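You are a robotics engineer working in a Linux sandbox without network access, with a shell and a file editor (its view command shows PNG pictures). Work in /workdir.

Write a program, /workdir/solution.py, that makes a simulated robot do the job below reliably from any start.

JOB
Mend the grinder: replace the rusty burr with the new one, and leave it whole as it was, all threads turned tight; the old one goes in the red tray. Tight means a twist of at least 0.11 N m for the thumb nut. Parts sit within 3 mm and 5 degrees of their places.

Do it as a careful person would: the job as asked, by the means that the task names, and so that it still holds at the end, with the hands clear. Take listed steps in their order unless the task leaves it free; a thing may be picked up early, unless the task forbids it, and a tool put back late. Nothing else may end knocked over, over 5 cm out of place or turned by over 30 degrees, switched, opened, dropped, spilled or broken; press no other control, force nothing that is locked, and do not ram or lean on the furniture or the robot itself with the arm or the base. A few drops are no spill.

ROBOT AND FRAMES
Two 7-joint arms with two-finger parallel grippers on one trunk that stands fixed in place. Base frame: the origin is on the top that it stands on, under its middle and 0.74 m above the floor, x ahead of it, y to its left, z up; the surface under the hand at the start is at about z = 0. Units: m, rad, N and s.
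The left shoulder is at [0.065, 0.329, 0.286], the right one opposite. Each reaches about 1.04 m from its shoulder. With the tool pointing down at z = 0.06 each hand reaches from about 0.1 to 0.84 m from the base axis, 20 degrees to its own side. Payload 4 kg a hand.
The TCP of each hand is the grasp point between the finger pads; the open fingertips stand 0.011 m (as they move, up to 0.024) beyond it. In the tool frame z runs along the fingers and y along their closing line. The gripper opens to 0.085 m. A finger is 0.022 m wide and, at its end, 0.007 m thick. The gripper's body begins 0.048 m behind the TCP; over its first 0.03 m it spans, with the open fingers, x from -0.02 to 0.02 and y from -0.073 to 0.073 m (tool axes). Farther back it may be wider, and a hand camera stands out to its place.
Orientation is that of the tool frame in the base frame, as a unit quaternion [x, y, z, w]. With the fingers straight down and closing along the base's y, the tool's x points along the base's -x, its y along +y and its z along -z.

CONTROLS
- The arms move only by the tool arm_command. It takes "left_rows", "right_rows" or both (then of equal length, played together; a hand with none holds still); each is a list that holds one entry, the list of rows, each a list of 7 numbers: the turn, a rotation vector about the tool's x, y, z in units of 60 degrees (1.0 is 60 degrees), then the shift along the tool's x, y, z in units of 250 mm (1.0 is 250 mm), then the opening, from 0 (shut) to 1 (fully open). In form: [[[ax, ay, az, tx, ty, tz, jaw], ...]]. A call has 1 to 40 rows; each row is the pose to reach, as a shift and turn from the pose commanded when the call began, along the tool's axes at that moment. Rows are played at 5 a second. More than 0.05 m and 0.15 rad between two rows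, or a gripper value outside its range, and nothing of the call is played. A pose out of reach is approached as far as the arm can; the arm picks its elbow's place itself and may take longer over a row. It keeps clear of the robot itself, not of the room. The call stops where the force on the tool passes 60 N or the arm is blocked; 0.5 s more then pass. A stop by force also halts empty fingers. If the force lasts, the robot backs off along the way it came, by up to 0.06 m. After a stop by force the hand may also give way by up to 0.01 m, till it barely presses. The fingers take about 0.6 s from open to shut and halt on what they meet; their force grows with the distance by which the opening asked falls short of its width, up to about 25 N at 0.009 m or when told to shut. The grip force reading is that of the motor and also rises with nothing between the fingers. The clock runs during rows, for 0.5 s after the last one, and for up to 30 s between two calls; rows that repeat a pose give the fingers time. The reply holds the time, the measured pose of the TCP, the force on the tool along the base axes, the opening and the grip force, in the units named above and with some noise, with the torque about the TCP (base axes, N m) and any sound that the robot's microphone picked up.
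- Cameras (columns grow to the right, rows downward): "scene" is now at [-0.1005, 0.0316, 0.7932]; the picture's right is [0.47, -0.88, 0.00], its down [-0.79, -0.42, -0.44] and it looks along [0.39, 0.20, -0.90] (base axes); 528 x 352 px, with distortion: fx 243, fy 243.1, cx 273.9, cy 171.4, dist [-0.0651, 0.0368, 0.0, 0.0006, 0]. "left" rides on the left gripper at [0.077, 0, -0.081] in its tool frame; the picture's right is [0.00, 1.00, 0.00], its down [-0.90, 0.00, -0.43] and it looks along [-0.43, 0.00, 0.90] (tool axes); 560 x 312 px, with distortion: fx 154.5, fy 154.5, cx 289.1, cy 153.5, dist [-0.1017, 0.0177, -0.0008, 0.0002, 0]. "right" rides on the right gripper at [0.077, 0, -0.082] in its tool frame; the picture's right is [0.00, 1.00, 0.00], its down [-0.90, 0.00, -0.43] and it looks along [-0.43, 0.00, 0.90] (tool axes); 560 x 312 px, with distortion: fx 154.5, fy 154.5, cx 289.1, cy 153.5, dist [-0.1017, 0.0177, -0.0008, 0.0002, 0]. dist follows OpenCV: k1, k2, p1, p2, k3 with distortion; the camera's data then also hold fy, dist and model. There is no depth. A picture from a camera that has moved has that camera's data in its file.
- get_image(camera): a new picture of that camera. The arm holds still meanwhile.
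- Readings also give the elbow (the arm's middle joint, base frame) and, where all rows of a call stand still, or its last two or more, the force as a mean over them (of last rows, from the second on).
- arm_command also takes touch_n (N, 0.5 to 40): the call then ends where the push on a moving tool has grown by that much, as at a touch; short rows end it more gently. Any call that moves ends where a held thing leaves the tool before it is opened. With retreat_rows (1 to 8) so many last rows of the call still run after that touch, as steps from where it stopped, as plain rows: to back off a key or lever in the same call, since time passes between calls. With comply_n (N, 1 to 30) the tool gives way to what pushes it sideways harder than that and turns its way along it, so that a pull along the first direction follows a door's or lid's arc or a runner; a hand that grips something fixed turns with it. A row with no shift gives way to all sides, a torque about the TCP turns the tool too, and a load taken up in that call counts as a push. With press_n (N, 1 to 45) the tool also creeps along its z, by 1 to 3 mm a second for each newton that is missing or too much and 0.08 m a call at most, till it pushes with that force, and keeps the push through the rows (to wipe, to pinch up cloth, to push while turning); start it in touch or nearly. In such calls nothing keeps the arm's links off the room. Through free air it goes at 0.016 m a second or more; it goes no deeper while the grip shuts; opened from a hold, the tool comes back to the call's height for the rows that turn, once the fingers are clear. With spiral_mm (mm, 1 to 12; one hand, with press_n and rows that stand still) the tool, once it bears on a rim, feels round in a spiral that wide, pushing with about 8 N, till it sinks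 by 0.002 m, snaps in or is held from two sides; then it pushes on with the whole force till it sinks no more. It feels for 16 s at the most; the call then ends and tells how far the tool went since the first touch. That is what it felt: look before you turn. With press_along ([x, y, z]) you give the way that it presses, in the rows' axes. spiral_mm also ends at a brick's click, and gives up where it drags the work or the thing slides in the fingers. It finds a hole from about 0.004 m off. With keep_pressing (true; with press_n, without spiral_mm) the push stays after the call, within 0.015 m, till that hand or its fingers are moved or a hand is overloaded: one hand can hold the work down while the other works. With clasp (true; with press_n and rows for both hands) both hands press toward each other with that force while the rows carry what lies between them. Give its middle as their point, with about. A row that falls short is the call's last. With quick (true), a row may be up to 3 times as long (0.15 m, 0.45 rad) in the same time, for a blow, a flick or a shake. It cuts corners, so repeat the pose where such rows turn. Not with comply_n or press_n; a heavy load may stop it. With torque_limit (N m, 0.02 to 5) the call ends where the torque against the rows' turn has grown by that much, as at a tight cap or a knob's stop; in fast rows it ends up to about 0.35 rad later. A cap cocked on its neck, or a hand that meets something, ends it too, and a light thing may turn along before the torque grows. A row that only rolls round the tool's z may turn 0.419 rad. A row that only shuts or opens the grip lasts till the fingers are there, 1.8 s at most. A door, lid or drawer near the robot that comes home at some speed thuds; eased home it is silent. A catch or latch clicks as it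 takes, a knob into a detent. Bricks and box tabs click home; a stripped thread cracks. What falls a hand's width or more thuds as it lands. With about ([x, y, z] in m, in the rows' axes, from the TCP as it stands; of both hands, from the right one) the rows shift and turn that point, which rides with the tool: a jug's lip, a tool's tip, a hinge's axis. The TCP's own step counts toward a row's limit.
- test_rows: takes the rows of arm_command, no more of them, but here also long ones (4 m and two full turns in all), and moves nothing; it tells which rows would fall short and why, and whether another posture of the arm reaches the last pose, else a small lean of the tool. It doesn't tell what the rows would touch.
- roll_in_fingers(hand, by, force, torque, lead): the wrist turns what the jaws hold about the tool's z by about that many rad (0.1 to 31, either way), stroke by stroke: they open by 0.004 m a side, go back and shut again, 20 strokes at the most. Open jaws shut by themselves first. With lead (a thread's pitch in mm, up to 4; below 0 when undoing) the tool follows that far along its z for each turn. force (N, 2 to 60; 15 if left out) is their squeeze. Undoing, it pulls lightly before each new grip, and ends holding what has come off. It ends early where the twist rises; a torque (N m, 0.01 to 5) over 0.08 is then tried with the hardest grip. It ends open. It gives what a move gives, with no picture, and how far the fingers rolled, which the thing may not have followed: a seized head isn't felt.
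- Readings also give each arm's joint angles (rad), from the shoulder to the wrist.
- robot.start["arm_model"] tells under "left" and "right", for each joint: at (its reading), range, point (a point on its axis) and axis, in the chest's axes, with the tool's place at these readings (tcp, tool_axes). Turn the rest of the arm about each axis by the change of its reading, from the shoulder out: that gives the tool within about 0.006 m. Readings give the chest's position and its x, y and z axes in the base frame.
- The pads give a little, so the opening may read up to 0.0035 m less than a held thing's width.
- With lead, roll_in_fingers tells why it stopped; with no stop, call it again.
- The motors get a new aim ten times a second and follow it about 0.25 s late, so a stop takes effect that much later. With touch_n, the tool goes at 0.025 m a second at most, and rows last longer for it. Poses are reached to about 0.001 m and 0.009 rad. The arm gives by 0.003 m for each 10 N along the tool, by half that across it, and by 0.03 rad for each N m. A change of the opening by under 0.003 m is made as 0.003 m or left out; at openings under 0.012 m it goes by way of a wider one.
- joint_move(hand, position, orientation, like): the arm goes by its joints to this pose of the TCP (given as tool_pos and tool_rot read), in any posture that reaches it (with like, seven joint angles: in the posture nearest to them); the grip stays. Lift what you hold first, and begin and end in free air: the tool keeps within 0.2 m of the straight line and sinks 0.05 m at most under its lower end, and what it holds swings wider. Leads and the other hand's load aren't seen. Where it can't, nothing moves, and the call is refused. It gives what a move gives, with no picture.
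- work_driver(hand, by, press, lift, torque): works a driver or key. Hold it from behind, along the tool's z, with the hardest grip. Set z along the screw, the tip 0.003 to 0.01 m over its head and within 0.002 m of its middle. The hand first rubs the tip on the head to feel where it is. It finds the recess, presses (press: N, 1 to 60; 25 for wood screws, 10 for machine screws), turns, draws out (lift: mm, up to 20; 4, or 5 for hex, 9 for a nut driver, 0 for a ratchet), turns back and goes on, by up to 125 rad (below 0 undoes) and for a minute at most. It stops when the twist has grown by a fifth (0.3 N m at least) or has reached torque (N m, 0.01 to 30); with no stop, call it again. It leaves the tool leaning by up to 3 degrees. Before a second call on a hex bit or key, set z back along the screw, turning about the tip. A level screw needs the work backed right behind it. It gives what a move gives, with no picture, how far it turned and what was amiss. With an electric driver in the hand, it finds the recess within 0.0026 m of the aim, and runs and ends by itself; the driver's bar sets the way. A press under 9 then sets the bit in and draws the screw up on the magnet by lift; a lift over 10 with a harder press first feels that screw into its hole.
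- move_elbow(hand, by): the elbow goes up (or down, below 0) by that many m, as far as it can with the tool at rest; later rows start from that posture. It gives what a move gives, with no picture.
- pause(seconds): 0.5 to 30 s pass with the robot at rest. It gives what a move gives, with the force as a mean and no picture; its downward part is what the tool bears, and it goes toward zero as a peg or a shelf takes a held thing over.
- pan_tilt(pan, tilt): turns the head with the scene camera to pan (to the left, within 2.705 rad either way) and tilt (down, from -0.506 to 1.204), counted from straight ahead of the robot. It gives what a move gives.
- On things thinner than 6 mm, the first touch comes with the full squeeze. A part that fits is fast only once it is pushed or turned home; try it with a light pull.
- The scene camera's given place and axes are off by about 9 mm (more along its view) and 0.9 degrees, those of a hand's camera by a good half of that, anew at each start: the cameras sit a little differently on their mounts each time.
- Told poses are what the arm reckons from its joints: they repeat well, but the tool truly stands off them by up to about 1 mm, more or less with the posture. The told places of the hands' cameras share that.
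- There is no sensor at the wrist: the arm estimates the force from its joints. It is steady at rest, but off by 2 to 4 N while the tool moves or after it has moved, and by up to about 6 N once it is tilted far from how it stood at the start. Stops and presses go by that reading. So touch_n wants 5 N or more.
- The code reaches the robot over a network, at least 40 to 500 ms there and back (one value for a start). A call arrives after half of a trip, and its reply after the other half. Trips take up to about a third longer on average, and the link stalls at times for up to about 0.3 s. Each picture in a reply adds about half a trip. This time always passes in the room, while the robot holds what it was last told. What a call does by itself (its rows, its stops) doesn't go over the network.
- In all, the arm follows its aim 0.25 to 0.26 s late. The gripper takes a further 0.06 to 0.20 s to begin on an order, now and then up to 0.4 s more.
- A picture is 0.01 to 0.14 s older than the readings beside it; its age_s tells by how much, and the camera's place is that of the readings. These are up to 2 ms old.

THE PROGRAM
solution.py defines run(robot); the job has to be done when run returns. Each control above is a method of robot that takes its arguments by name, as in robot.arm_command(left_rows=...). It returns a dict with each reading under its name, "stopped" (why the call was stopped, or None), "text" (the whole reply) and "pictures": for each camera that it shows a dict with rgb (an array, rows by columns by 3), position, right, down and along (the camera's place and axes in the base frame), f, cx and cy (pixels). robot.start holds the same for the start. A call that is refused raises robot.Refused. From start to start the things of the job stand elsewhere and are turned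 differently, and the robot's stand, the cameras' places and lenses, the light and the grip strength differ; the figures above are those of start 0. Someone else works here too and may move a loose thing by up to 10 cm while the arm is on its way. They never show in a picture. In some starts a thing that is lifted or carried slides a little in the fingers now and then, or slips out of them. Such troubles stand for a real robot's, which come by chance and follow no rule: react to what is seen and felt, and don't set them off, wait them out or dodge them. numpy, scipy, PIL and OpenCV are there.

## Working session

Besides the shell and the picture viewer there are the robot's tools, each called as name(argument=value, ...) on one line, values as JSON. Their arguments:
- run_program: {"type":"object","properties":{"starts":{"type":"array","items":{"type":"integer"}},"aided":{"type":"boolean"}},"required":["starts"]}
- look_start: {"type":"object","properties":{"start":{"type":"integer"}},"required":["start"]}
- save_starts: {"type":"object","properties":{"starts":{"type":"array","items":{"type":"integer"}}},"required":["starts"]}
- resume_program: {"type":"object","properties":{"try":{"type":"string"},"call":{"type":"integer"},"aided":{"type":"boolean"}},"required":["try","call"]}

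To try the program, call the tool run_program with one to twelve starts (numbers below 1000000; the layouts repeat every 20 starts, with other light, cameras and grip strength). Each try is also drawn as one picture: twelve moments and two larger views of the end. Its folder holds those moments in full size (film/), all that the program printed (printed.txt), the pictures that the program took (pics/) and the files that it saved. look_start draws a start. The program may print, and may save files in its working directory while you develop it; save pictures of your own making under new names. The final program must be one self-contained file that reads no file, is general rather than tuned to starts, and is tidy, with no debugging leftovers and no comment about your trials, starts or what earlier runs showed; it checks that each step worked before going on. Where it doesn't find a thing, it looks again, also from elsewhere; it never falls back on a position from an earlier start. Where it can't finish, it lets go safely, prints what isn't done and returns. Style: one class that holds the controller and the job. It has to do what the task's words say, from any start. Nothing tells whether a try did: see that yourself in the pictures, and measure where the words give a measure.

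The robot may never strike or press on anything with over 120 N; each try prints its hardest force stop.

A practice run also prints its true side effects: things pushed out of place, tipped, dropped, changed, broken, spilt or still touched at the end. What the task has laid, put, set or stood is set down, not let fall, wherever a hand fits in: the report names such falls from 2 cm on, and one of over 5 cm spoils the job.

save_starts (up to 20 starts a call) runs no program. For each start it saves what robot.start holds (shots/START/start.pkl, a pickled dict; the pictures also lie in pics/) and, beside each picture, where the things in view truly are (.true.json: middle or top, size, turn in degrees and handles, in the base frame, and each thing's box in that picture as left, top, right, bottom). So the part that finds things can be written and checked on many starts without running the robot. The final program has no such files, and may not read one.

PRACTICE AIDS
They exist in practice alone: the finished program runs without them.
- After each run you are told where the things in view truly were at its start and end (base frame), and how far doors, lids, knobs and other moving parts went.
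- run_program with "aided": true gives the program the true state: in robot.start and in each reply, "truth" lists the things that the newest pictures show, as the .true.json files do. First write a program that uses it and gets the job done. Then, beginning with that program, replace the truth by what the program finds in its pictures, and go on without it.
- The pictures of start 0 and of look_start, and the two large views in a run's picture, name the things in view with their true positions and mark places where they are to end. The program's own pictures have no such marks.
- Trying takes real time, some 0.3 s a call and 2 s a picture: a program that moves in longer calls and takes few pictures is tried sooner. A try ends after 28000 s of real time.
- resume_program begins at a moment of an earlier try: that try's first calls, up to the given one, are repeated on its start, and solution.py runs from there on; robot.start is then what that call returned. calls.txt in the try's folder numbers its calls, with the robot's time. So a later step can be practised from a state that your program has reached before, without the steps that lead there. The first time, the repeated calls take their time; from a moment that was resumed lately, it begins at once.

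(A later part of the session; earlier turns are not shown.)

```bash
cd /workdir; sed -n 381,760p main.py
```

```text
            joints = [arm.shoulder * [1, 1, 0], arm.shoulder, view.reading[f"{hand}_elbow"]]
            if hand != view.camera:
                joints += [tcp - arm.lengths[2] * axes[:, 2], tcp]
            points = np.concatenate([np.linspace(a, b, 15) for a, b in zip(joints, joints[1:])])
            for point, (row, column) in zip(points, self.project(view, points).T):
                if row != -9:
                    size = 0.08 * view.picture["f"] / ((point - view.eye) @ view.axes[2])
                    cv2.circle(kinds, (int(column), int(row)), int(size), UNSEEN, -1)
        return kinds

    def paint_over(self, view, kinds, points):
        """Marks what a convex body hides as unseen."""
        pixels = self.project(view, points).T[:, ::-1].astype(np.int32)
        if np.all(pixels != -9):
            cv2.fillConvexPoly(kinds, cv2.convexHull(pixels), UNSEEN)

    @staticmethod
    def laid(part, rest, points):
        """Where points of a part are when it rests with some pose, z and tilt."""
        turn, far = rotation([rest.tilt, 0, 0]), part.hull[:, 0] > part.middle
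        if part.middle:
            heights = part.hull @ turn[2]
            turn = rotation([0, (heights[far].min() - heights[~far].min()) / (2 * part.middle), 0]) @ turn
        turn = rotation(rest.pose[2] * UP) @ turn
        return points @ turn.T + [*rest.pose[:2], rest.z - np.min(part.hull @ turn[2])]

    def ground(self, points):
        """The height of what a loose part would rest on at some places."""
        local = ((points - [*self.mill[:2], 0]) @ rotation(self.mill[2] * UP))[..., :2]
        in_tray = np.any([norm(points[..., :2] - pose[:2]) < 0.065 for pose in self.trays.values()], 0)
        return np.select([(norm(local) < 0.046) & (self.cover.pose is None),
                          np.abs(local).max(-1) < 0.063, in_tray], [COVER_TOP, BOX_TOP, TRAY_FLOOR])

    def blobs(self, view, part, near, span):
        """Points of the table in front of which a patch like the part's first solid shows, or a place."""
        colours, piece = part.solids[0][:2]
        ticks = np.arange(-span, span, np.ptp(piece[:, 0]) / 10)
        grid = np.concatenate(np.meshgrid(near[0] + ticks, near[1] + ticks, 0.0), 2)
        layer = self.sample(view, np.isin(view.kinds, colours), grid)
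        contrast = cv2.GaussianBlur(layer, (0, 0), 3.5) - cv2.GaussianBlur(layer, (0, 0), 8)
        peaks = (contrast == ndimage.maximum_filter(contrast, 7)) & (contrast > 0.06)
        rank = contrast[peaks] * (norm(grid[peaks][:, :2] - near[:2]) - 2 * span)
        return [*grid[peaks][np.argsort(rank)[:6]], near + (near - view.eye) * near[2] / (view.eye - near)[2]]

    def compare(self, view, part, centre, z, tilt, yaw, slack):
        """Draws a part with its first solid on the line of sight to a point, and slides it
        by some pixels to where edges and colours fit best. Gives that rest with its score."""
        rest = Record(pose=np.array([0.0, 0.0, yaw]), z=z, tilt=tilt, score=0.0)
        solids = part.looks.get(round(math.degrees(tilt)), part.solids)
        own = self.laid(part, rest, solids[0][1].mean(0))
        rest.centre = view.eye + (centre - view.eye) * (own[2] - view.eye[2]) / (centre[2] - view.eye[2])
        rest.pose[:2] = (rest.centre - own)[:2]
        pieces = [(label, self.laid(part, rest, piece))
                  for label, solid in enumerate(solids, 1) for piece in solid[1:]]
        pieces.sort(key=lambda piece: -norm(piece[1].mean(0) - view.eye))
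        outlines = [self.project(view, points).T[:, ::-1] for _, points in pieces]
        corner = np.vstack(outlines).min(0).astype(int) - 4
        size = np.vstack(outlines).max(0).astype(int) + 6 - corner
        if corner.min() < -12 or size.max() > 200:
            return rest
        drawing = np.zeros(3 * size[::-1], np.uint8)
        for (label, _), pixels in zip(pieces, outlines):
            cv2.fillConvexPoly(drawing, cv2.convexHull(np.int32(3 * (pixels - corner) + 1.5)), label)
        masks = [cv2.resize(np.float32(drawing == label + 1), size.tolist(), interpolation=cv2.INTER_AREA)
                 for label in range(len(solids))]

        def overlap(image, weights):
            used = np.abs(weights) > 1e-3
            rows, columns = np.clip(np.nonzero(used) + corner[::-1, None] + MARGIN - slack, 0,
                                    np.subtract(image.shape, 2 * slack + 1)[:, None])
            windows = sliding_window_view(image, (2 * slack + 1,) * 2)[rows, columns]
            return np.tensordot(weights[used], windows, 1).real / (np.abs(weights).sum() + 0.1)

        edges = overlap(view.grain, np.conj(sum(self.slope(mask) ** 2 for mask in masks)))
        whole, shares = cv2.dilate(sum(masks), np.ones((2, 2))), []
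        for (colours, *_), mask in zip(solids, masks):
            if colours:
                layer = view.layers[tuple(colours)]
                rim = np.maximum(cv2.dilate(mask, np.ones((5, 5))) - whole, 0)
                shares.append(overlap(layer, mask ** 2) - 0.5 * overlap(layer, rim))
        scores = np.sqrt(np.maximum(edges, 0) * np.exp(np.log(np.maximum(shares, 0.01)).mean(0)))
        best = np.unravel_index(scores.argmax(), scores.shape)
        nearby = self.project(view, rest.centre + 0.001 * np.eye(3, k=-1))
        step = 0.001 * np.linalg.lstsq(nearby[:, 1:] - nearby[:, :1], np.subtract(best, slack), rcond=None)[0]
        rest.pose[:2] += step
        rest.centre[:2] += step
        rest.score = scores[best]
        return rest

    @staticmethod
    def slope(image):
        """An image's gradient, as complex numbers."""
        soft = cv2.GaussianBlur(image, (0, 0), 0.6)
        return (cv2.Sobel(soft, -1, 1, 0) + 1j * cv2.Sobel(soft, -1, 0, 1)) / 8

    def best_rest(self, view, part, seed, z, tilt):
        """Turns a part on a line of sight until it fits best. Its last heading settles a tie."""
        slack = int(2 + 0.2 * np.ptp(part.solids[0][1][:, 0]) * view.picture["f"] / norm(seed - view.eye))
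        yaws = np.arange(0, 360, 12) if tilt % math.pi or part is self.crank else [0]
        rest = max((self.compare(view, part, seed, z, tilt, yaw, slack) for yaw in np.radians(yaws)),
                   key=lambda rest: rest.score + 0.002 * math.cos(rest.pose[2] - part.pose[2]))
        yaws = rest.pose[2] + np.radians(np.arange(-9, 10, 3) if len(yaws) > 1 else [0])
        return max((self.compare(view, part, rest.centre, z, tilt, yaw, 3) for yaw in yaws),
                   key=lambda rest: rest.score)

    def identify(self, view, part, near, span):
        """The ways in which a part may lie near a place, the likeliest first."""
        view.kinds = self.without_robot(view)
        for other in self.parts:
            if other is not part and other.pose is not None and other.tilt is not None:
                self.paint_over(view, view.kinds, self.laid(other, other, other.hull))
        slopes = self.slope(np.log(view.rgb + 15))
        grain = np.mean(slopes ** 2, 2) / (np.mean(np.abs(slopes) ** 2, 2) + 0.03 ** 2)
        view.grain = np.pad(grain, MARGIN)
        view.layers = {tuple(colours): np.pad(np.isin(view.kinds, colours), MARGIN).astype(np.float32)
                       for colours, *_ in part.solids}
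        rests = []
        for seed in self.blobs(view, part, near, span):
            for z in (0.0, TRAY_FLOOR, BOX_TOP, COVER_TOP):
                point = seed + (view.eye - seed) * (z + 0.015) / view.eye[2]
                if z in self.ground(point + circle(part.middle, 0)[0]):
                    rests += [self.best_rest(view, part, seed, z, tilt) for tilt in np.radians(part.tilts)]
        for rest in rests:
            bare = rest.z == TRAY_FLOOR or self.on_map(self.free, rest.centre[None])[0] > 0
            rest.score *= (1.0 if bare else 0.8) * (0.93 if rest.tilt else 1.0)
            if part is self.nut and not rest.tilt:
                middle, face = (np.median(self.sample(view, view.rgb[..., 1], self.placed(
                    circle(radius, 0.019), rest.pose, rest.z)[0])) for radius in (0.0015, 0.0065))
                rest.tilt = math.pi if middle < 0.65 * face else 0.0
        return sorted(rests, key=lambda rest: -rest.score)

    def draw_map(self):
        """Distances from each cell of the table to what isn't bare top, the leaflet and the walls."""
        cells = np.stack(np.indices(MAP_SHAPE), -1) * MAP_CELL + MAP_CORNER
        points = np.dstack([cells, np.zeros(MAP_SHAPE)])
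        bare, ground, pale, floor = np.zeros((4, *MAP_SHAPE), bool)
        for view in self.views:
            kinds = self.without_robot(view)
            for layer, wanted in ((bare, [TABLE]), (ground, [TABLE, BLUE]), (pale, [PALE]), (floor, RUST)):
                seen = self.sample(view, np.isin(kinds, wanted), points) > 0.6
                layer |= ndimage.binary_opening(seen, np.ones((3, 3)))
        patches = ndimage.label(ground)[0]
        table = np.argwhere(patches == np.bincount(patches[ground]).argmax())
        hull = cv2.convexHull(table[:, ::-1].astype(np.int32))
        inside = cv2.fillConvexPoly(np.zeros(MAP_SHAPE, np.uint8), hull, 1) > 0
        mast = (cells[..., 0] < 0.1) & (np.abs(cells[..., 1]) < 0.09)
        solid = ndimage.binary_opening(pale & ~ground & ~mast, np.ones((5, 5)))
        leaflet = ndimage.binary_opening(solid & inside, np.ones((5, 5)))
        patches, count = ndimage.label(solid & ~inside)
        glare = np.r_[True, ndimage.mean(floor, patches, np.arange(count) + 1) > 0.45]
        self.free, self.to_leaflet, self.to_wall = (
            MAP_CELL * ndimage.distance_transform_edt(np.pad(layer[1:-1, 1:-1], 1))
            for layer in (bare & inside, ~leaflet, glare[patches]))

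    @staticmethod
    def on_map(layer, points):
        cells = np.moveaxis((points[..., :2] - MAP_CORNER) / MAP_CELL, -1, 0)
        return ndimage.map_coordinates(layer, cells, order=1)

    # ---------------------------------------------------------------- planning

    def read_arm(self, hand):
        model = self.reading["arm_model"][hand]
        chest = np.array(self.reading["chest axes"])
        points = np.array([*model["point"], model["tcp"]]) @ chest + self.reading["chest position"]
        axes = np.array(model["axis"]) @ chest
        return Record(at=model["at"], limits=np.array(model["range"]).T, points=points,
                      axes=axes / norm(axes)[:, None], tool=(np.array(model["tool_axes"]) @ chest).T,
                      shoulder=points[1], side=np.sign(axes[0, 2]),
                      lengths=norm(np.diff(points[1::2], axis=0)))

    @staticmethod
    def chain(arm, angles):
        """The joints' points (the TCP last), their axes and the tool's axes at these angles."""
        points, axes, tool = arm.points.copy(), arm.axes.copy(), arm.tool
        for k, turn in reversed(list(enumerate(rotation(axes * (angles - arm.at)[:, None])))):
            points[k + 1:] = points[k] + (points[k + 1:] - points[k]) @ turn.T
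            axes[k + 1:], tool = axes[k + 1:] @ turn.T, turn @ tool
        return points, axes, tool

    def posture(self, stance):
        """Joint angles, elbow and wrist at a stance, with the elbow straight up."""
        arm, axes = self.arms[self.hand], tool_axes(stance)
        upper, fore, hand = arm.lengths
        wrist = stance[..., :3] - hand * axes[..., 2]
        span = wrist - arm.shoulder
        swing = np.arctan2(span[..., 1], span[..., 0])
        bend = np.arccos(np.clip((dot(span, span) - upper ** 2 - fore ** 2) / (2 * upper * fore), -1, 1))
        tilt = (np.arctan2(norm(span[..., :2]), span[..., 2])
                - np.arctan2(fore * np.sin(bend), upper + fore * np.cos(bend)))
        upper_way, fore_way = (np.sin(a)[..., None] * heading(swing) + np.cos(a)[..., None] * UP
                               for a in (tilt, tilt + bend))
        hinge, wrist_hinge = heading(swing + math.pi / 2), np.cross(fore_way, axes[..., 2])
        twist = np.arctan2(dot(np.cross(wrist_hinge, hinge), fore_way), dot(hinge, wrist_hinge))
        roll = np.arctan2(dot(np.cross(wrist_hinge, axes[..., 1]), axes[..., 2]),
                          -dot(wrist_hinge, axes[..., 1]))
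        angles = [arm.side * swing, tilt, 0 * tilt, bend, arm.side * twist,
                  np.arccos(np.clip(dot(fore_way, axes[..., 2]), -1, 1)), arm.side * roll]
        return np.stack(angles, -1), arm.shoulder + upper * upper_way, wrist

    def poised(self, path, sway=0.9):
        """How many stances of a path the arm will pass with its elbow up and off the walls.

        Along rows the arm moves its joints as little as it can, which lets the elbow wander.
        """
        arm, angles = self.arms[self.hand], self.joints
        upright, elbows, _ = self.posture(path)
        room = np.minimum(self.on_map(self.to_wall, elbows) - 0.015,
                          min(self.on_map(self.to_wall, self.chain(arm, angles)[0][3:4])[0] - 0.002, 0.13))
        for k, stance in enumerate(path):
            for _ in range(2):
                points, axes, tool = self.chain(arm, angles)
                slopes = np.hstack([np.cross(axes, points[7] - points[:7]), axes]).T
                turn = Rotation.from_matrix(tool_axes(stance) @ tool.T).as_rotvec()
                angles = angles + np.linalg.pinv(slopes, 1e-3) @ np.r_[stance[:3] - points[7], turn]
            if (np.abs(angles - upright[k])[[0, 2]].max() > sway
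                    or np.any(np.clip(angles, *arm.limits + [[0.04], [-0.04]]) != angles)
                    or self.on_map(self.to_wall, points[3:4])[0] < room[k] or points[3, 2] < 0.34):
                return k
        return len(path)

    @staticmethod
    def middle(part):
        return part.pose[:2] + part.middle * heading(part.pose[2])[:2]

    def posts(self, part=None, place=(math.inf, math.inf)):
        """Upright cylinders (x, y, radius, height) round what stands about, less a part
        and the grinder or the tray that is at a place."""
        posts = MAST + [(*arm.shoulder[:2], 0.065, 0.4) for arm in self.arms.values()] + self.blocked
        posts += [(*pose[:2], 0.085, 0.03) for pose in self.trays.values()
                  if norm(pose[:2] - place[:2]) > 0.06]
        posts += [(*self.middle(other), other.radius, other.z + 0.045) for other in self.parts
                  if other.pose is not None and not (part and other.name == part.name)]
        if norm(self.mill[:2] - place[:2]) < 0.012:
            return posts
        mill = [(0, 0, 0.066, BOX_TOP), (0, 0, 0.015, 0.167)]
        mill += [(x, y, 0.026, BOX_TOP) for x in (-0.044, 0.044) for y in (-0.044, 0.044)]
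        if self.hopper.pose is None:
            mill += [(0, 0, 0.046, COVER_TOP)]
        if self.crank.pose is None:
            mill += [(0.05, 0, 0.018, 0.148), (0.084, 0, 0.016, 0.17)]
        turn = rotation(self.mill[2] * UP)[:2, :2]
        return posts + [(*(self.mill[:2] + turn @ post[:2]), *post[2:]) for post in mill]

    def crowding(self, stance, posts):
        """Grows from zero as the hand or the forearm comes near something."""
        _, elbow, wrist = self.posture(stance)
        balls = stance[..., None, :3] + HAND_BALLS[:, :3] @ np.swapaxes(tool_axes(stance), -1, -2)
        balls = np.concatenate([balls, np.stack([elbow, (elbow + wrist) / 2], -2)], -2)
        z = balls[..., 2]
        gaps = [self.on_map(self.to_wall, balls),
                np.hypot(self.on_map(self.to_leaflet, balls) + 0.2 * z, np.maximum(z - 0.27, 0))]
        for x, y, radius, top in posts:
            beside, over = norm(balls[..., :2] - (x, y)) - radius, z - top
            gaps.append(np.hypot(np.maximum(beside, 0), np.maximum(over, 0))
                        + np.minimum(np.maximum(beside, over), 0))
        gaps = np.min(gaps, 0) - np.r_[HAND_BALLS[:, 3], 0.05, 0.05]
        return np.sum(np.maximum(1 - gaps / 0.04, 0) ** 2 + np.minimum(gaps / 0.015, 0) ** 2, -1)

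    def strain(self, stance):
        """Grows from zero as the arm comes near a limit."""
        angles, _, wrist = self.posture(stance)
        span = wrist - self.arms[self.hand].shoulder
        excess = [(norm(span) - 0.69) / 0.015, (0.29 - norm(span)) / 0.015,
                  (0.16 - norm(span[..., :2])) / 0.04, (np.abs(angles[..., 4]) - 1.5) / 0.5,
                  (angles[..., 5] - 1.7) / 0.15, (0.45 - angles[..., 5]) / 0.2,
                  (np.abs(angles[..., 6]) - 2.4) / 0.4]
        return np.sum(np.maximum(excess, 0) ** 2, 0)

    def burden(self, stance, posts):
        return self.strain(stance) + self.crowding(stance, posts)

    def reluctance(self, stance):
        """Favours the middle of the wrist's range, little turning and grips that haven't failed."""
        roll = stance[..., 3] - self.easy_yaw(stance)
        change = 0.0 if self.here is None else roll - (self.here[3] - self.easy_yaw(self.here))
        failed = sum(np.exp(-norm((stance - miss) / [0.03, 0.03, 0.03, 0.6, 0.3]) ** 2) for miss in self.misses)
        return 0.03 * roll ** 2 + 0.06 * change ** 2 + 4 * failed

    @staticmethod
    def stance(where, z, yaw, lean=0.0, ahead=0.0, aside=0.0):
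        point = np.asarray(where)[..., :2] + (
            ahead * heading(yaw) + aside * heading(yaw + math.pi / 2))[..., :2]
        return np.stack(np.broadcast_arrays(point[..., 0], point[..., 1], z, yaw, lean), -1)

    def gripping(self, part, where, z, yaw):
        """The stance that holds a part with its foot at a place."""
        ahead = part.ahead + (part.off if part is self.held else 0.0)
        return self.stance(where, z + part.hold, yaw, part.lean, ahead, part.aside)

    def viewing(self, part, where, z, yaw):
        """The stance near that grip that has the camera about straight over the place."""
        return self.stance(where, z + part.hold, yaw, part.lean, 0.055 if part.lean else 0.077)

    def easy_yaw(self, where):
        """The heading at which the last joint stands in the middle of its range."""
        span = np.asarray(where)[..., :2] - self.arms[self.hand].shoulder[:2]
        return np.arctan2(span[..., 1], span[..., 0]) + math.pi

    def effort(self, part, where, z, yaw, posts):
        """How awkward it is to see and to grip a part at a place with some heading."""
        grip = self.gripping(part, where, z, yaw)
        close = self.viewing(part, where, OVER_MILL if z > 0.03 else OVER_TABLE, yaw)
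        stances = [grip, self.viewing(part, where, OVER_MILL, yaw), self.gripping(part, where, OVER_MILL, yaw)]
        return (sum(self.burden(stance, posts) for stance in stances) + self.snagging(grip, part.opening)
                + np.minimum(self.burden(close, posts), 2) + self.reluctance(grip))

    def clearance(self, part, yaw):
        """The height from which to see a loose part and to come down on it."""
        low, high = (self.crowding(np.array([self.viewing(part, self.middle(part), over, yaw),
                                             self.gripping(part, part.pose, over, yaw)]),
                                   self.posts(part, part.pose)).max() for over in (OVER_TABLE, OVER_MILL))
        return OVER_TABLE if part.z < 0.03 and low < high + 1 else OVER_MILL

    def best_yaw(self, part, pose, z):
        """The best heading for a grip, and its effort. The crank is gripped along its arm."""
        easy = self.easy_yaw(pose)
        if part is self.crank:
            turns = np.array([part.turn] if part is self.held else [0.0, math.pi])
            yaws = easy + wrap(pose[2] + turns - easy)
        else:
            yaws = easy + np.linspace(-2.6, 2.6, 27)
        efforts = self.effort(part, pose, z, yaws, self.posts(part, pose))
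        return yaws[efforts.argmin()], efforts.min()

    def choose_hand(self):
        """The hand that gets at everything best and has room from the walls and the leaflet."""
        efforts = {}
        for self.hand, arm in self.arms.items():
            places = [(part, self.mill, part.seat) for part in self.parts]
            places += [(self.rusty, self.trays[RED], 0.0), (self.new, self.trays[BLUE], 0.0)]
            elbow = self.posture(self.gripping(self.nut, self.mill, self.nut.seat, 0.0))[1]
            room = np.r_[self.on_map(self.to_wall, elbow[None]),
                         self.on_map(self.to_leaflet, arm.shoulder[None] + 0.15 * heading(0.0))]
            efforts[self.hand] = (sum(self.best_yaw(*place)[1] for place in places)
                                  + np.maximum(0.3 - room, 0) @ [20, 50])
        return min(efforts, key=efforts.get)

    def free_spot(self, part):
        """A bare place between the hand and the grinder to lay a part, and the heading to do it with."""
        cells = np.argwhere(self.free[::2, ::2] > part.radius + 0.025)
        spots = cells * 2 * MAP_CELL + MAP_CORNER
        posts = self.posts(part, self.mill) + [(*self.mill[:2], 0.095, 0.17)]
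        for x, y, radius, _ in posts:
            spots = spots[norm(spots - (x, y)) > radius + part.radius + 0.02]
        if not len(spots):
            raise RuntimeError(f"there is no room for the {part.name}")
        yaws = self.easy_yaw(spots)[:, None] + np.linspace(-2.0, 2.0, 11)
        feet = spots[:, None] - part.middle * heading(yaws - part.turn)[..., :2]
        ways = np.linspace(spots, self.mill[:2], 12)[:-3]
        drawbacks = (2 * norm(spots - self.mill[:2]) + norm(spots - self.here[:2])
                     + self.strain(self.stance(spots, OVER_MILL + 0.05, self.easy_yaw(spots)))
                     + 10 * np.maximum(0.12 - spots[:, 0], 0)
                     + 20 * np.maximum(norm(spots - self.shoulder[:2]) - 0.62, 0)
                     + 10 * np.maximum(part.radius + 0.06 - self.on_map(self.free, spots), 0)
                     + 10 * np.maximum(0.14 - self.on_map(self.to_leaflet, ways).min(0), 0))
        efforts = self.effort(part, feet, 0.0, yaws, posts) + drawbacks[:, None]
        best = np.unravel_index(efforts.argmin(), efforts.shape)
        return np.r_[feet[best], yaws[best] - part.turn], yaws[best]

    def snagging(self, stance, opening):
        """Grows as the open fingers would come down on what stands beside a fallen part."""
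        tips = stance[..., None, :3] + 0.015 * tool_axes(stance)[..., None, :, 2]
        ahead, aside = (np.abs(dot(self.snags - tips, heading(stance[..., 3:4] + turn)))
                        for turn in (0, math.pi / 2))
        under = (ahead < 0.011) & (aside < opening / 2 + 0.007) & (tips[..., 2] < 0.03)
        return np.minimum(under.sum(-1), 15)

    def pinches(self, part):
        """The grips within reach on a fallen part, each with the stance in front of it and the lean
        with which to set the part down. Those that shut along the axis of its tilt can tip it up."""
        posts, easy, tilt = self.posts(part, part.pose), self.easy_yaw(part.pose), abs(part.tilt)
        tip = np.clip(tilt - math.radians(part.settle), 0, math.radians(80))
        ways = [(x, z, width, -sense * math.copysign(math.pi / 2, part.tilt), sense * slant, sense * tip)
                for (x, z, width, least, most), slant, sense in itertools.product(
                    part.pinches, np.radians([-25, 0, 12, 25, 35, 45]), (-1, 1))
                if least <= math.degrees(abs(tilt - slant)) <= most and sense * slant > LEANS[0]]
        ways += [(*cross, turn, lean, math.inf) for cross, turn, lean in itertools.product(
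            part.cross.get(round(math.degrees(tilt)), []), (0, math.pi), (0.0, 0.4))]
        is_round = part is not self.crank and tilt in (0.0, math.pi)
```

```bash
cd /workdir; sed -n 761,1160p main.py
```

```text
        for yaw, (x, z, width, turn, lean, back) in itertools.product(
                part.pose[2] + np.radians(range(0, 360, 20) if is_round else [0]), ways):
            rest = Record(pose=np.r_[part.pose[:2], yaw], z=part.z, tilt=part.tilt)
            grip = np.r_[self.laid(part, rest, np.array([x, 0, z])), easy + wrap(yaw + turn - easy), lean]
            forward = np.r_[tool_axes(grip)[:, 2], 0, 0]
            depth = (grip[2] - part.z - 0.001 - 0.011 * abs(math.sin(lean))) / math.cos(lean)
            grip += (min(depth, 0.009) - FINGERTIP) * forward
            before = grip - 0.04 * forward
            tipped = LEANS[0] <= lean - back <= LEANS[1]
            stances = np.array([grip, before, at_height(before, OVER_MILL + 0.03)])
            effort = (self.burden(stances, posts).sum() + self.reluctance(grip) + self.snagging(grip, width + 0.02)
                      + (2 * abs(lean - back / 2) if tipped else 7 + 2 * abs(lean)))
            if self.strain(stances).max() < 6 and effort < 4 * AWKWARD:
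                yield Record(effort=effort, before=before, grip=grip, width=width, turn=turn,
                             lean=lean - back if tipped else lean, points=self.laid(part, rest, part.hull))

    def stroke_range(self):
        """The least and the greatest heading between which the hand can turn on the nut."""
        yaws = self.easy_yaw(self.mill) + np.linspace(-2.0, 2.0, 41)
        stances = self.gripping(self.nut, self.mill, self.nut.seat, yaws)
        crowding = self.crowding(stances, self.posts(self.nut, self.mill))
        runs = ndimage.label(crowding <= crowding.min() + 0.6)[0]
        return yaws[runs == np.bincount(runs[runs > 0]).argmax()][[0, -1]]

    # ------------------------------------------------------------------ moving

    @staticmethod
    def tool_pose(hand, reading):
        return (np.array(reading[f"{hand}_tool_pos"], float),
                Rotation.from_quat(reading[f"{hand}_tool_rot"]).as_matrix())

    @property
    def gap(self):
        return self.reading[f"{self.hand}_finger_gap"]

    @property
    def joints(self):
        return np.array(self.reading[f"{self.hand}_joint angles"])

    def holds(self, part):
        return abs(self.gap - part.width) < min(part.play, 0.6 * part.width)

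    def take_stock(self, reading, goal=None, yaw=None):
        """Notes where the hand is. Its turn counts as commanded unless it fell short of the goal."""
        self.reading = reading
        tcp, self.axes = self.tool_pose(self.hand, reading)
        arrived = (goal is not None and not reading["stopped"] and "out of reach" not in reading["text"]
                   and norm(tcp - goal[:3]) < 0.008 and np.abs(self.axes - tool_axes(goal)).max() < 0.04)
        if arrived:
            self.here, self.axes = np.r_[tcp, goal[3:]], tool_axes(goal)
        else:
            yaw = self.here[3] if yaw is None else yaw
            yaw += wrap(math.atan2(-self.axes[0, 1], self.axes[1, 1]) - yaw)
            self.here = np.r_[tcp, yaw, math.atan2(self.axes[2, 0], -self.axes[2, 2])]
        if self.held and (self.gap < 0.4 * self.held.width or self.gap < SPINDLE_GAP < self.held.width):
            lost, self.held = self.held, None
            raise LookupError(f"the {lost.name} has left the fingers")
        return arrived

    def play(self, turns, shifts, goal, **options):
        rows = [[*map(float, turn / math.radians(60)), *map(float, shift / 0.25), self.opening / JAW_SPAN]
                for turn, shift in zip(turns, shifts)]
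        reading = self.robot.arm_command(**{f"{self.hand}_rows": [rows]}, **options)
        return self.take_stock(reading, goal, (self.here[3] + goal[3]) / 2)

    def steps(self, stances, step=0.04):
        """Straight lines from here through some stances, cut into rows."""
        path = [self.here]
        for stance in stances:
            change = stance - path[-1]
            count = math.ceil(max(norm(change[:3]) / step, norm(change[3:]) / 0.135))
            path += list(np.linspace(path[-1], stance, count + 1)[1:])
        return np.array(path[1:] or path)

    def move(self, *stances, step=0.04, **options):
        """Goes straight from stance to stance; tells whether it got to the last."""
        path = self.steps(stances, step)
        while len(path):
            count = max(np.cumprod(np.abs(path[:40, 3] - self.here[3]) < 2.8).sum(), 1)
            rows, path = path[:count], path[count:]
            turns = Rotation.from_matrix(self.axes.T @ tool_axes(rows)).as_rotvec()
            if not self.play(turns, (rows[:, :3] - self.here[:3]) @ self.axes, rows[-1], **options):
                return False
        return True

    def twist(self, yaw, pitch=0.0, **options):
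        """Rolls the upright hand toward a heading, as far as the elbow lets it; tells the angle.

        At the end it makes up for the pitch of a thread.
        """
        start = self.here
        path = np.linspace(start, np.r_[start[:3], yaw, 0.0], int(abs(yaw - start[3]) / ROLL_STEP) + 2)[1:]
        yaws = path[:max(self.poised(path, sway=1.5), 1), 3]
        climb = UP * pitch * (yaws[-1] - start[3]) / math.tau
        shifts = np.zeros((len(yaws) + 1, 3))
        shifts[-1] = climb @ self.axes
        turns = (start[3] - np.r_[yaws, yaws[-1]])[:, None] * UP
        self.play(turns, shifts, np.r_[start[:3] + climb, yaws[-1], 0.0], **options)
        return self.here[3] - start[3]

    def set_jaws(self, opening):
        self.opening, self.held = opening, None
        self.play([np.zeros(3)], [np.zeros(3)], self.here)

    def joint_move(self, hand, tcp, axes, like):
        try:
            self.reading = self.robot.joint_move(
                hand=hand, position=tcp.tolist(), like=np.asarray(like, float).tolist(),
                orientation=Rotation.from_matrix(axes).as_quat().tolist())
        except self.robot.Refused:
            return False
        return not self.reading["stopped"]

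    def take_up(self, hand):
        """Makes a hand the working one."""
        self.hand = hand
        tcp = self.tool_pose(hand, self.reading)[0]
        self.take_stock(self.reading, yaw=float(self.easy_yaw(tcp)))

    def stow(self, hand):
        """Stands an arm upright, and leans it back if the other has to work close to it."""
        arm = self.arms[hand]
        close = min(norm(pose[:2] - arm.shoulder[:2]) for pose in (self.mill, *self.trays.values())) < 0.38
        for tilt in (0.0, -0.45) if close else (0.0,):
            angles = np.r_[0, tilt, 0, 0.7, 0, 1.2, self.reading[f"{hand}_joint angles"][6]]
            points, _, axes = self.chain(arm, angles)
            if (tilt and self.on_map(self.to_wall, points[3:4])[0] < 0.08
                    or not self.joint_move(hand, points[7], axes, angles)):
                break
        if self.tool_pose(hand, self.reading)[0][2] < 0.6:
            working = self.hand
            self.take_up(hand)
            self.move(np.r_[0.3, arm.shoulder[1], 0.6, self.here[3], 0.0])
            self.take_up(working)

    def change_hands(self):
        """Stows the working arm and brings the other back to where it stood at the start."""
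        hand, start = OTHER[self.hand], self.robot.start
        self.move(at_height(self.here, max(self.here[2], OVER_LEAFLET)))
        self.stow(self.hand)
        self.joint_move(hand, *self.tool_pose(hand, start), start[f"{hand}_joint angles"])
        self.take_up(hand)

    def aloft(self, stances, track, leeway, extra=0.0):
        """Lifts stances so that the hand and its load clear all along a track, as far as the arm reaches."""
        hold = self.held.hold if self.held else 0.025
        foot = OVER_MILL if self.on_map(self.to_leaflet, track).min() > leeway else OVER_LEAFLET
        span = self.posture(stances)[2] - self.arms[self.hand].shoulder
        ceiling = stances[:, 2] - span[:, 2] + np.sqrt(np.maximum(0.705 ** 2 - norm(span[:, :2]) ** 2, 0))
        heights = np.maximum(stances[:, 2], np.clip(ceiling, OVER_MILL + hold, foot + hold + extra))
        return np.column_stack([stances[:, :2], heights, stances[:, 3:]])

    def swing_to(self, goal):
        """Goes by the joints, over everything, into the elbow-up posture above a stance."""
        track = [self.chain(self.arms[self.hand], angles)[0][7]
                 for angles in np.linspace(self.joints, self.posture(goal)[0], 12)]
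        start, high = self.aloft(np.array([self.here, goal]), np.array(track), 0.12, 0.04)
        if self.here[2] < start[2] - 0.005:
            self.move(start)
        done = self.joint_move(self.hand, high[:3], tool_axes(high), self.posture(high)[0])
        return self.take_stock(self.reading, high, high[3] if done else None)

    def route(self, goal):
        """Stances that lead up, round the robot's mast and shoulder with little lean, and down to a goal."""
        change = goal - self.here
        if norm(change[:2]) < 0.005 and norm(change[3:]) < 0.05:
            return [goal]
        count = math.ceil(max(norm(change[:2]) / 0.033, norm(change[3:]) / 0.13, 1))
        path = np.linspace(self.here, goal, count + 1)
        for centre in (np.zeros(2), self.arms[self.hand].shoulder[:2]):
            away = path[:, :2] - centre
            push = np.maximum(0.22 / norm(away) - 1, 0) * np.sin(np.linspace(0, math.pi, count + 1))
            path[:, :2] += away * (push * min(norm(change[:2]) / 0.2, 1))[:, None]
        path[:, 4] = np.minimum(path[:, 4], 0.55)
        return [*self.aloft(np.vstack([self.here, path, goal]), path, 0.06), goal]

    def reach(self, goal):
        """Goes to a stance over everything in between, by rows or else by the joints, if it can."""
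        swung = False
        for attempt in range(4):
            path = self.steps(self.route(goal))
            sway = 1.5 if attempt or self.held else 0.9
            if (swung or attempt > 1 or self.poised(path, sway) == len(path)) and self.move(*path):
                return True
            if "passed its limit" in (self.reading["stopped"] or ""):
                self.move(self.here + rise(0.05))
                break
            swung = self.swing_to(goal) or self.swing_to((self.here + goal) / 2) and self.swing_to(goal)
        return False

    def travel(self, goal):
        if not self.reach(goal):
            raise RuntimeError(f"the {self.hand} hand can't get to {np.round(goal[:3], 2)}")

    def line_up(self, stance):
        """Comes down to a stance and trims away the sideways error."""
        self.move(stance)
        for _ in range(2):
            if norm(self.here[:2] - stance[:2]) > 0.0004:
                self.move(stance)

    def lower(self, stance):
        """Goes down gently until it gets there or touches; tells how far above it stays."""
        if not self.move(stance, touch_n=6) and self.here[2] > stance[2] + 0.007:
            self.move(stance, touch_n=7)
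        return self.here[2] - stance[2]

    def land(self, stance):
        """Lowers the held part until it bears on something; tells how far above a stance that is."""
        for beyond in (0.004, 0.012):
            if self.lower(stance - rise(beyond)) > 0.0015:
                return self.here[2] - stance[2]
        return -math.inf

    def feel_for_hole(self, radius=3):
        """Presses down lightly and feels round until the held part sinks."""
        self.play(np.zeros((2, 3)), np.zeros((2, 3)), self.here, press_n=8, spiral_mm=radius,
                  press_along=(-UP @ self.axes).tolist())
        self.take_stock(self.reading)

    # ----------------------------------------------------------------- finding

    def other_views(self):
        """Pictures from further places, for what the first ones don't show."""
        for pan in (0.0, 0.7, -0.7):
            self.robot.pan_tilt(pan=pan, tilt=1.05)
            yield self.look("scene")
        for hand, arm in self.arms.items():
            self.take_up(hand)
            start = self.here.copy()
            for x, y in ((0.25, 0.9), (0.45, 0.6), (0.25, 0.4)):
                where = np.array([x, y * arm.shoulder[1]])
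                self.move(self.here + rise(max(0.4 - self.here[2], 0)),
                          self.stance(where, 0.4, self.here[3], 0.4))
                yield self.look()
            self.move(start)

    def survey(self):
        """Finds the grinder and both trays, and maps the table."""
        wanted = {"grinder": MILL_MARKS, RED: TRAY_MARKS[RED], BLUE: TRAY_MARKS[BLUE]}
        best = {key: (None, 0.55) for key in wanted}
        first = [self.develop(*item) for item in self.robot.start["pictures"].items()]
        further = self.other_views()
        while first or any(pose is None for pose, _ in best.values()):
            view = first.pop() if first else next(further, None)
            if view is None:
                raise RuntimeError("the grinder or one of the trays is nowhere to be seen")
            self.views.append(view)
            for key, marks in wanted.items():
                found = self.search(view, marks, (0.4, 0.0, 0.0), span=0.75, step=0.004)
                best[key] = max(best[key], found, key=lambda item: item[1])
        self.mill = best.pop("grinder")[0]
        self.trays = {colour: pose for colour, (pose, _) in best.items()}
        self.draw_map()

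    def find_square(self, view, marks, near, span=0.15):
        """The pose of the grinder's box or a tray's rim in a view from above, or None."""
        pose, score = self.search(view, marks, near, span=span, turns=np.radians(np.arange(-45, 45, 3)))
        return pose if score > 0.55 else None

    def locate_mill(self, part):
        """Measures the grinder from straight above; gives the heading for a part's grip and the view."""
        for attempt in range(5):
            yaw = self.best_yaw(part, self.mill, part.seat)[0]
            self.travel(self.viewing(part, self.mill, OVER_MILL + 0.04 * max(attempt - 1, 0), yaw))
            view = self.look()
            pose = self.find_square(view, BOX_MARKS, self.mill, 0.15 + 0.03 * attempt)
            if pose is None:
                continue
            pose, _, quality = self.measure(view, [BOX_OUTLINE], pose)
            moved, self.mill = norm(pose[:2] - self.mill[:2]), pose
            if moved < 0.012 and quality > 0.4:
                return (yaw if part is not self.crank else self.best_yaw(part, pose, part.seat)[0]), view
        raise RuntimeError("the grinder can't be made out")

    def calibration_stances(self):
        """Views of the grinder from three headings and with a lean, as far apart as there is room."""
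        yaws = self.easy_yaw(self.mill) + np.linspace(-2.3, 2.3, 24)
        upright = self.stance(self.mill, 0.215, yaws, 0.0, 0.077)
        costs = self.burden(upright, self.posts(self.nut, self.mill))
        ways = np.exp(1j * yaws)
        total = sum(np.ix_(costs, costs, costs)) + np.abs(sum(np.ix_(ways, ways, ways))) ** 2
        low, middle, high = sorted(np.unravel_index(total.argmin(), total.shape))
        leaning = self.stance(self.mill, 0.225, self.best_yaw(self.ring, self.mill, self.ring.seat)[0],
                              self.ring.lean, 0.035)
        return [upright[high], upright[middle], upright[low], leaning, upright[middle] + rise(0.07)]

    def calibrate(self):
        """Learns how the hand's camera truly sits, and how the grinder and its crank stand."""
        self.swing_to(self.viewing(self.nut, self.mill, OVER_LEAFLET, self.best_yaw(
            self.nut, self.mill, self.nut.seat)[0]))
        for _ in range(3):
            view = self.look()
            pose, score = self.search(view, MILL_MARKS, self.mill, span=0.2, step=0.002)
            if score > 0.55:
                self.mill = pose
            views, poses = [view], []
            for stance in self.calibration_stances():
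                self.travel(stance)
                view = self.look()
                pose = self.find_square(view, BOX_MARKS, self.mill)
                if pose is None or norm(pose[:2] - self.mill[:2]) > 0.025:
                    break
                views.append(view)
                poses.append(self.measure(view, [BOX_OUTLINE], pose)[0])
                self.mill[2] = poses[-1][2]
            else:
                mount, pose, misfit = self.solve_mount(views[1:], poses)
                if misfit < 0.5:
                    break
        else:
            raise RuntimeError("the grinder can't be measured")
        self.mounts[self.hand] = mount
        for view in self.views + views:
            self.remount(view, self.mounts[view.camera])
        ways = [pose + [0, 0, k * math.pi / 2] for k in range(4)]
        self.mill = max(ways, key=lambda way: sum(
            self.share(view, self.crank.marks[2], way, self.crank.seat) for view in views))
        self.views += views
        self.draw_map()

    def find_part(self, view, part, near, z, span=0.15):
        """The pose of a part that stands upright at some height, or None."""
        turns = np.radians(np.arange(-180, 180, 3)) if part is self.crank else (0.0,)
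        pose, score = self.search(view, part.marks, near, z, span, turns=turns)
        if score < 0.6:
            return None
        pose, _, quality = self.measure(view, part.outlines, pose, z)
        return pose if quality > 0.4 else None

    def locate_part(self, part):
        """Measures a part that stands loose from straight above; gives the heading for its grip, or None."""
        for _ in range(4):
            yaw, effort = self.best_yaw(part, part.pose, part.z)
            if effort > AWKWARD:
                break
            self.travel(self.viewing(part, self.middle(part), self.clearance(part, yaw), yaw))
            pose = self.find_part(self.look(), part, part.pose, part.z)
            if pose is None:
                break
            moved, part.pose = norm(pose[:2] - part.pose[:2]), pose
            best = self.best_yaw(part, pose, part.z)[0] if part is self.crank else yaw
            if moved < 0.012 and abs(best - yaw) < 0.3:
                return best
        return None

    def look_down(self, where, height):
        """A view of a place from about that height, or None if the hand can't get over it."""
        yaws = self.easy_yaw(where) + np.linspace(-2.2, 2.2, 23)
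        stances = np.concatenate([self.stance(where, z, yaws, lean, 0.065 + lean * (0.025 + 0.87 * z))
                                  for z in (height, max(height, OVER_MILL + 0.025)) for lean in (0.0, 0.5)])
        costs = (self.burden(stances, self.posts()) + self.reluctance(stances)
                 + 8 * (stances[:, 2] - height) + stances[:, 4])
        return self.look() if costs.min() < AWKWARD and self.reach(stances[costs.argmin()]) else None

    def hints(self, part):
        """Rests that a lost part seems to have from over its last place and from round about,
        the doubtful ones last."""
        last, doubtful = self.middle(part), []
        for spot in [last, *(last + circle(0.2, 0, 6)[0][:, :2]), None]:
            if spot is None:
                self.robot.pan_tilt(pan=math.atan2(last[1], last[0] + 0.1), tilt=1.1)
            view = self.look("scene") if spot is None else self.look_down(spot, 0.26)
            rests = self.identify(view, part, np.r_[last if spot is None else spot, 0], 0.3) if view else []
            yield from (rest for rest in rests if rest.score > LIKELY)
            doubtful += [rest for rest in rests if 0.35 < rest.score <= LIKELY]
        yield from sorted(doubtful, key=lambda rest: -rest.score)[:20]

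    def hunt(self, part):
        """Finds out where and how a lost part lies. What shows at one place from far and near counts most."""
        places, found = [], []
        for hint in self.hints(part):
            if any(norm(hint.centre - place) < 0.03 for place in places):
                continue
            places.append(hint.centre)
            view = self.look_down(self.laid(part, hint, np.array([part.middle, 0, 0.015])), hint.z + 0.11)
            for rest in self.identify(view, part, hint.centre, 0.06 + part.radius) if view else [hint]:
                rest.view = view
                if view and norm(rest.centre - hint.centre) < 0.015:
                    rest.score += 0.4 * (hint.score - 0.35)
                else:
                    rest.score *= 0.9
                found += [rest] * int(rest.score > 0.4)
            if any(rest.score > LIKELY for rest in found):
                break
        if not found and norm(part.pose[:2] - self.mill[:2]) > 0.08:
            raise RuntimeError(f"the {part.name} is nowhere to be seen")
        best = max(found, default=None, key=lambda rest: rest.score - 0.05 * sum(
            norm(rest.centre - miss[:3]) < 0.07 for miss in self.misses))
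        if best is None or norm(best.pose[:2] - self.mill[:2]) < 0.008 and part is not self.crank:
            best = Record(pose=None, z=part.seat, tilt=0.0, view=None)
        part.pose, part.z, part.tilt = best.pose, best.z, best.tilt
        if best.view and part.z <= TRAY_FLOOR:
            self.snags = self.walls_near(best.view, part)

    def walls_near(self, view, part):
        """Points round a fallen part that belong to the wall of a tray or to the grinder's box."""
        colours, z = ([TABLE], 0.035) if part.z else ([RED, BLUE, WOOD], 0.0)
        hull = self.laid(part, part, part.hull)
        self.paint_over(view, view.kinds, np.vstack(hull + circle(0.004, 0, 8)[0][:, None]))
```

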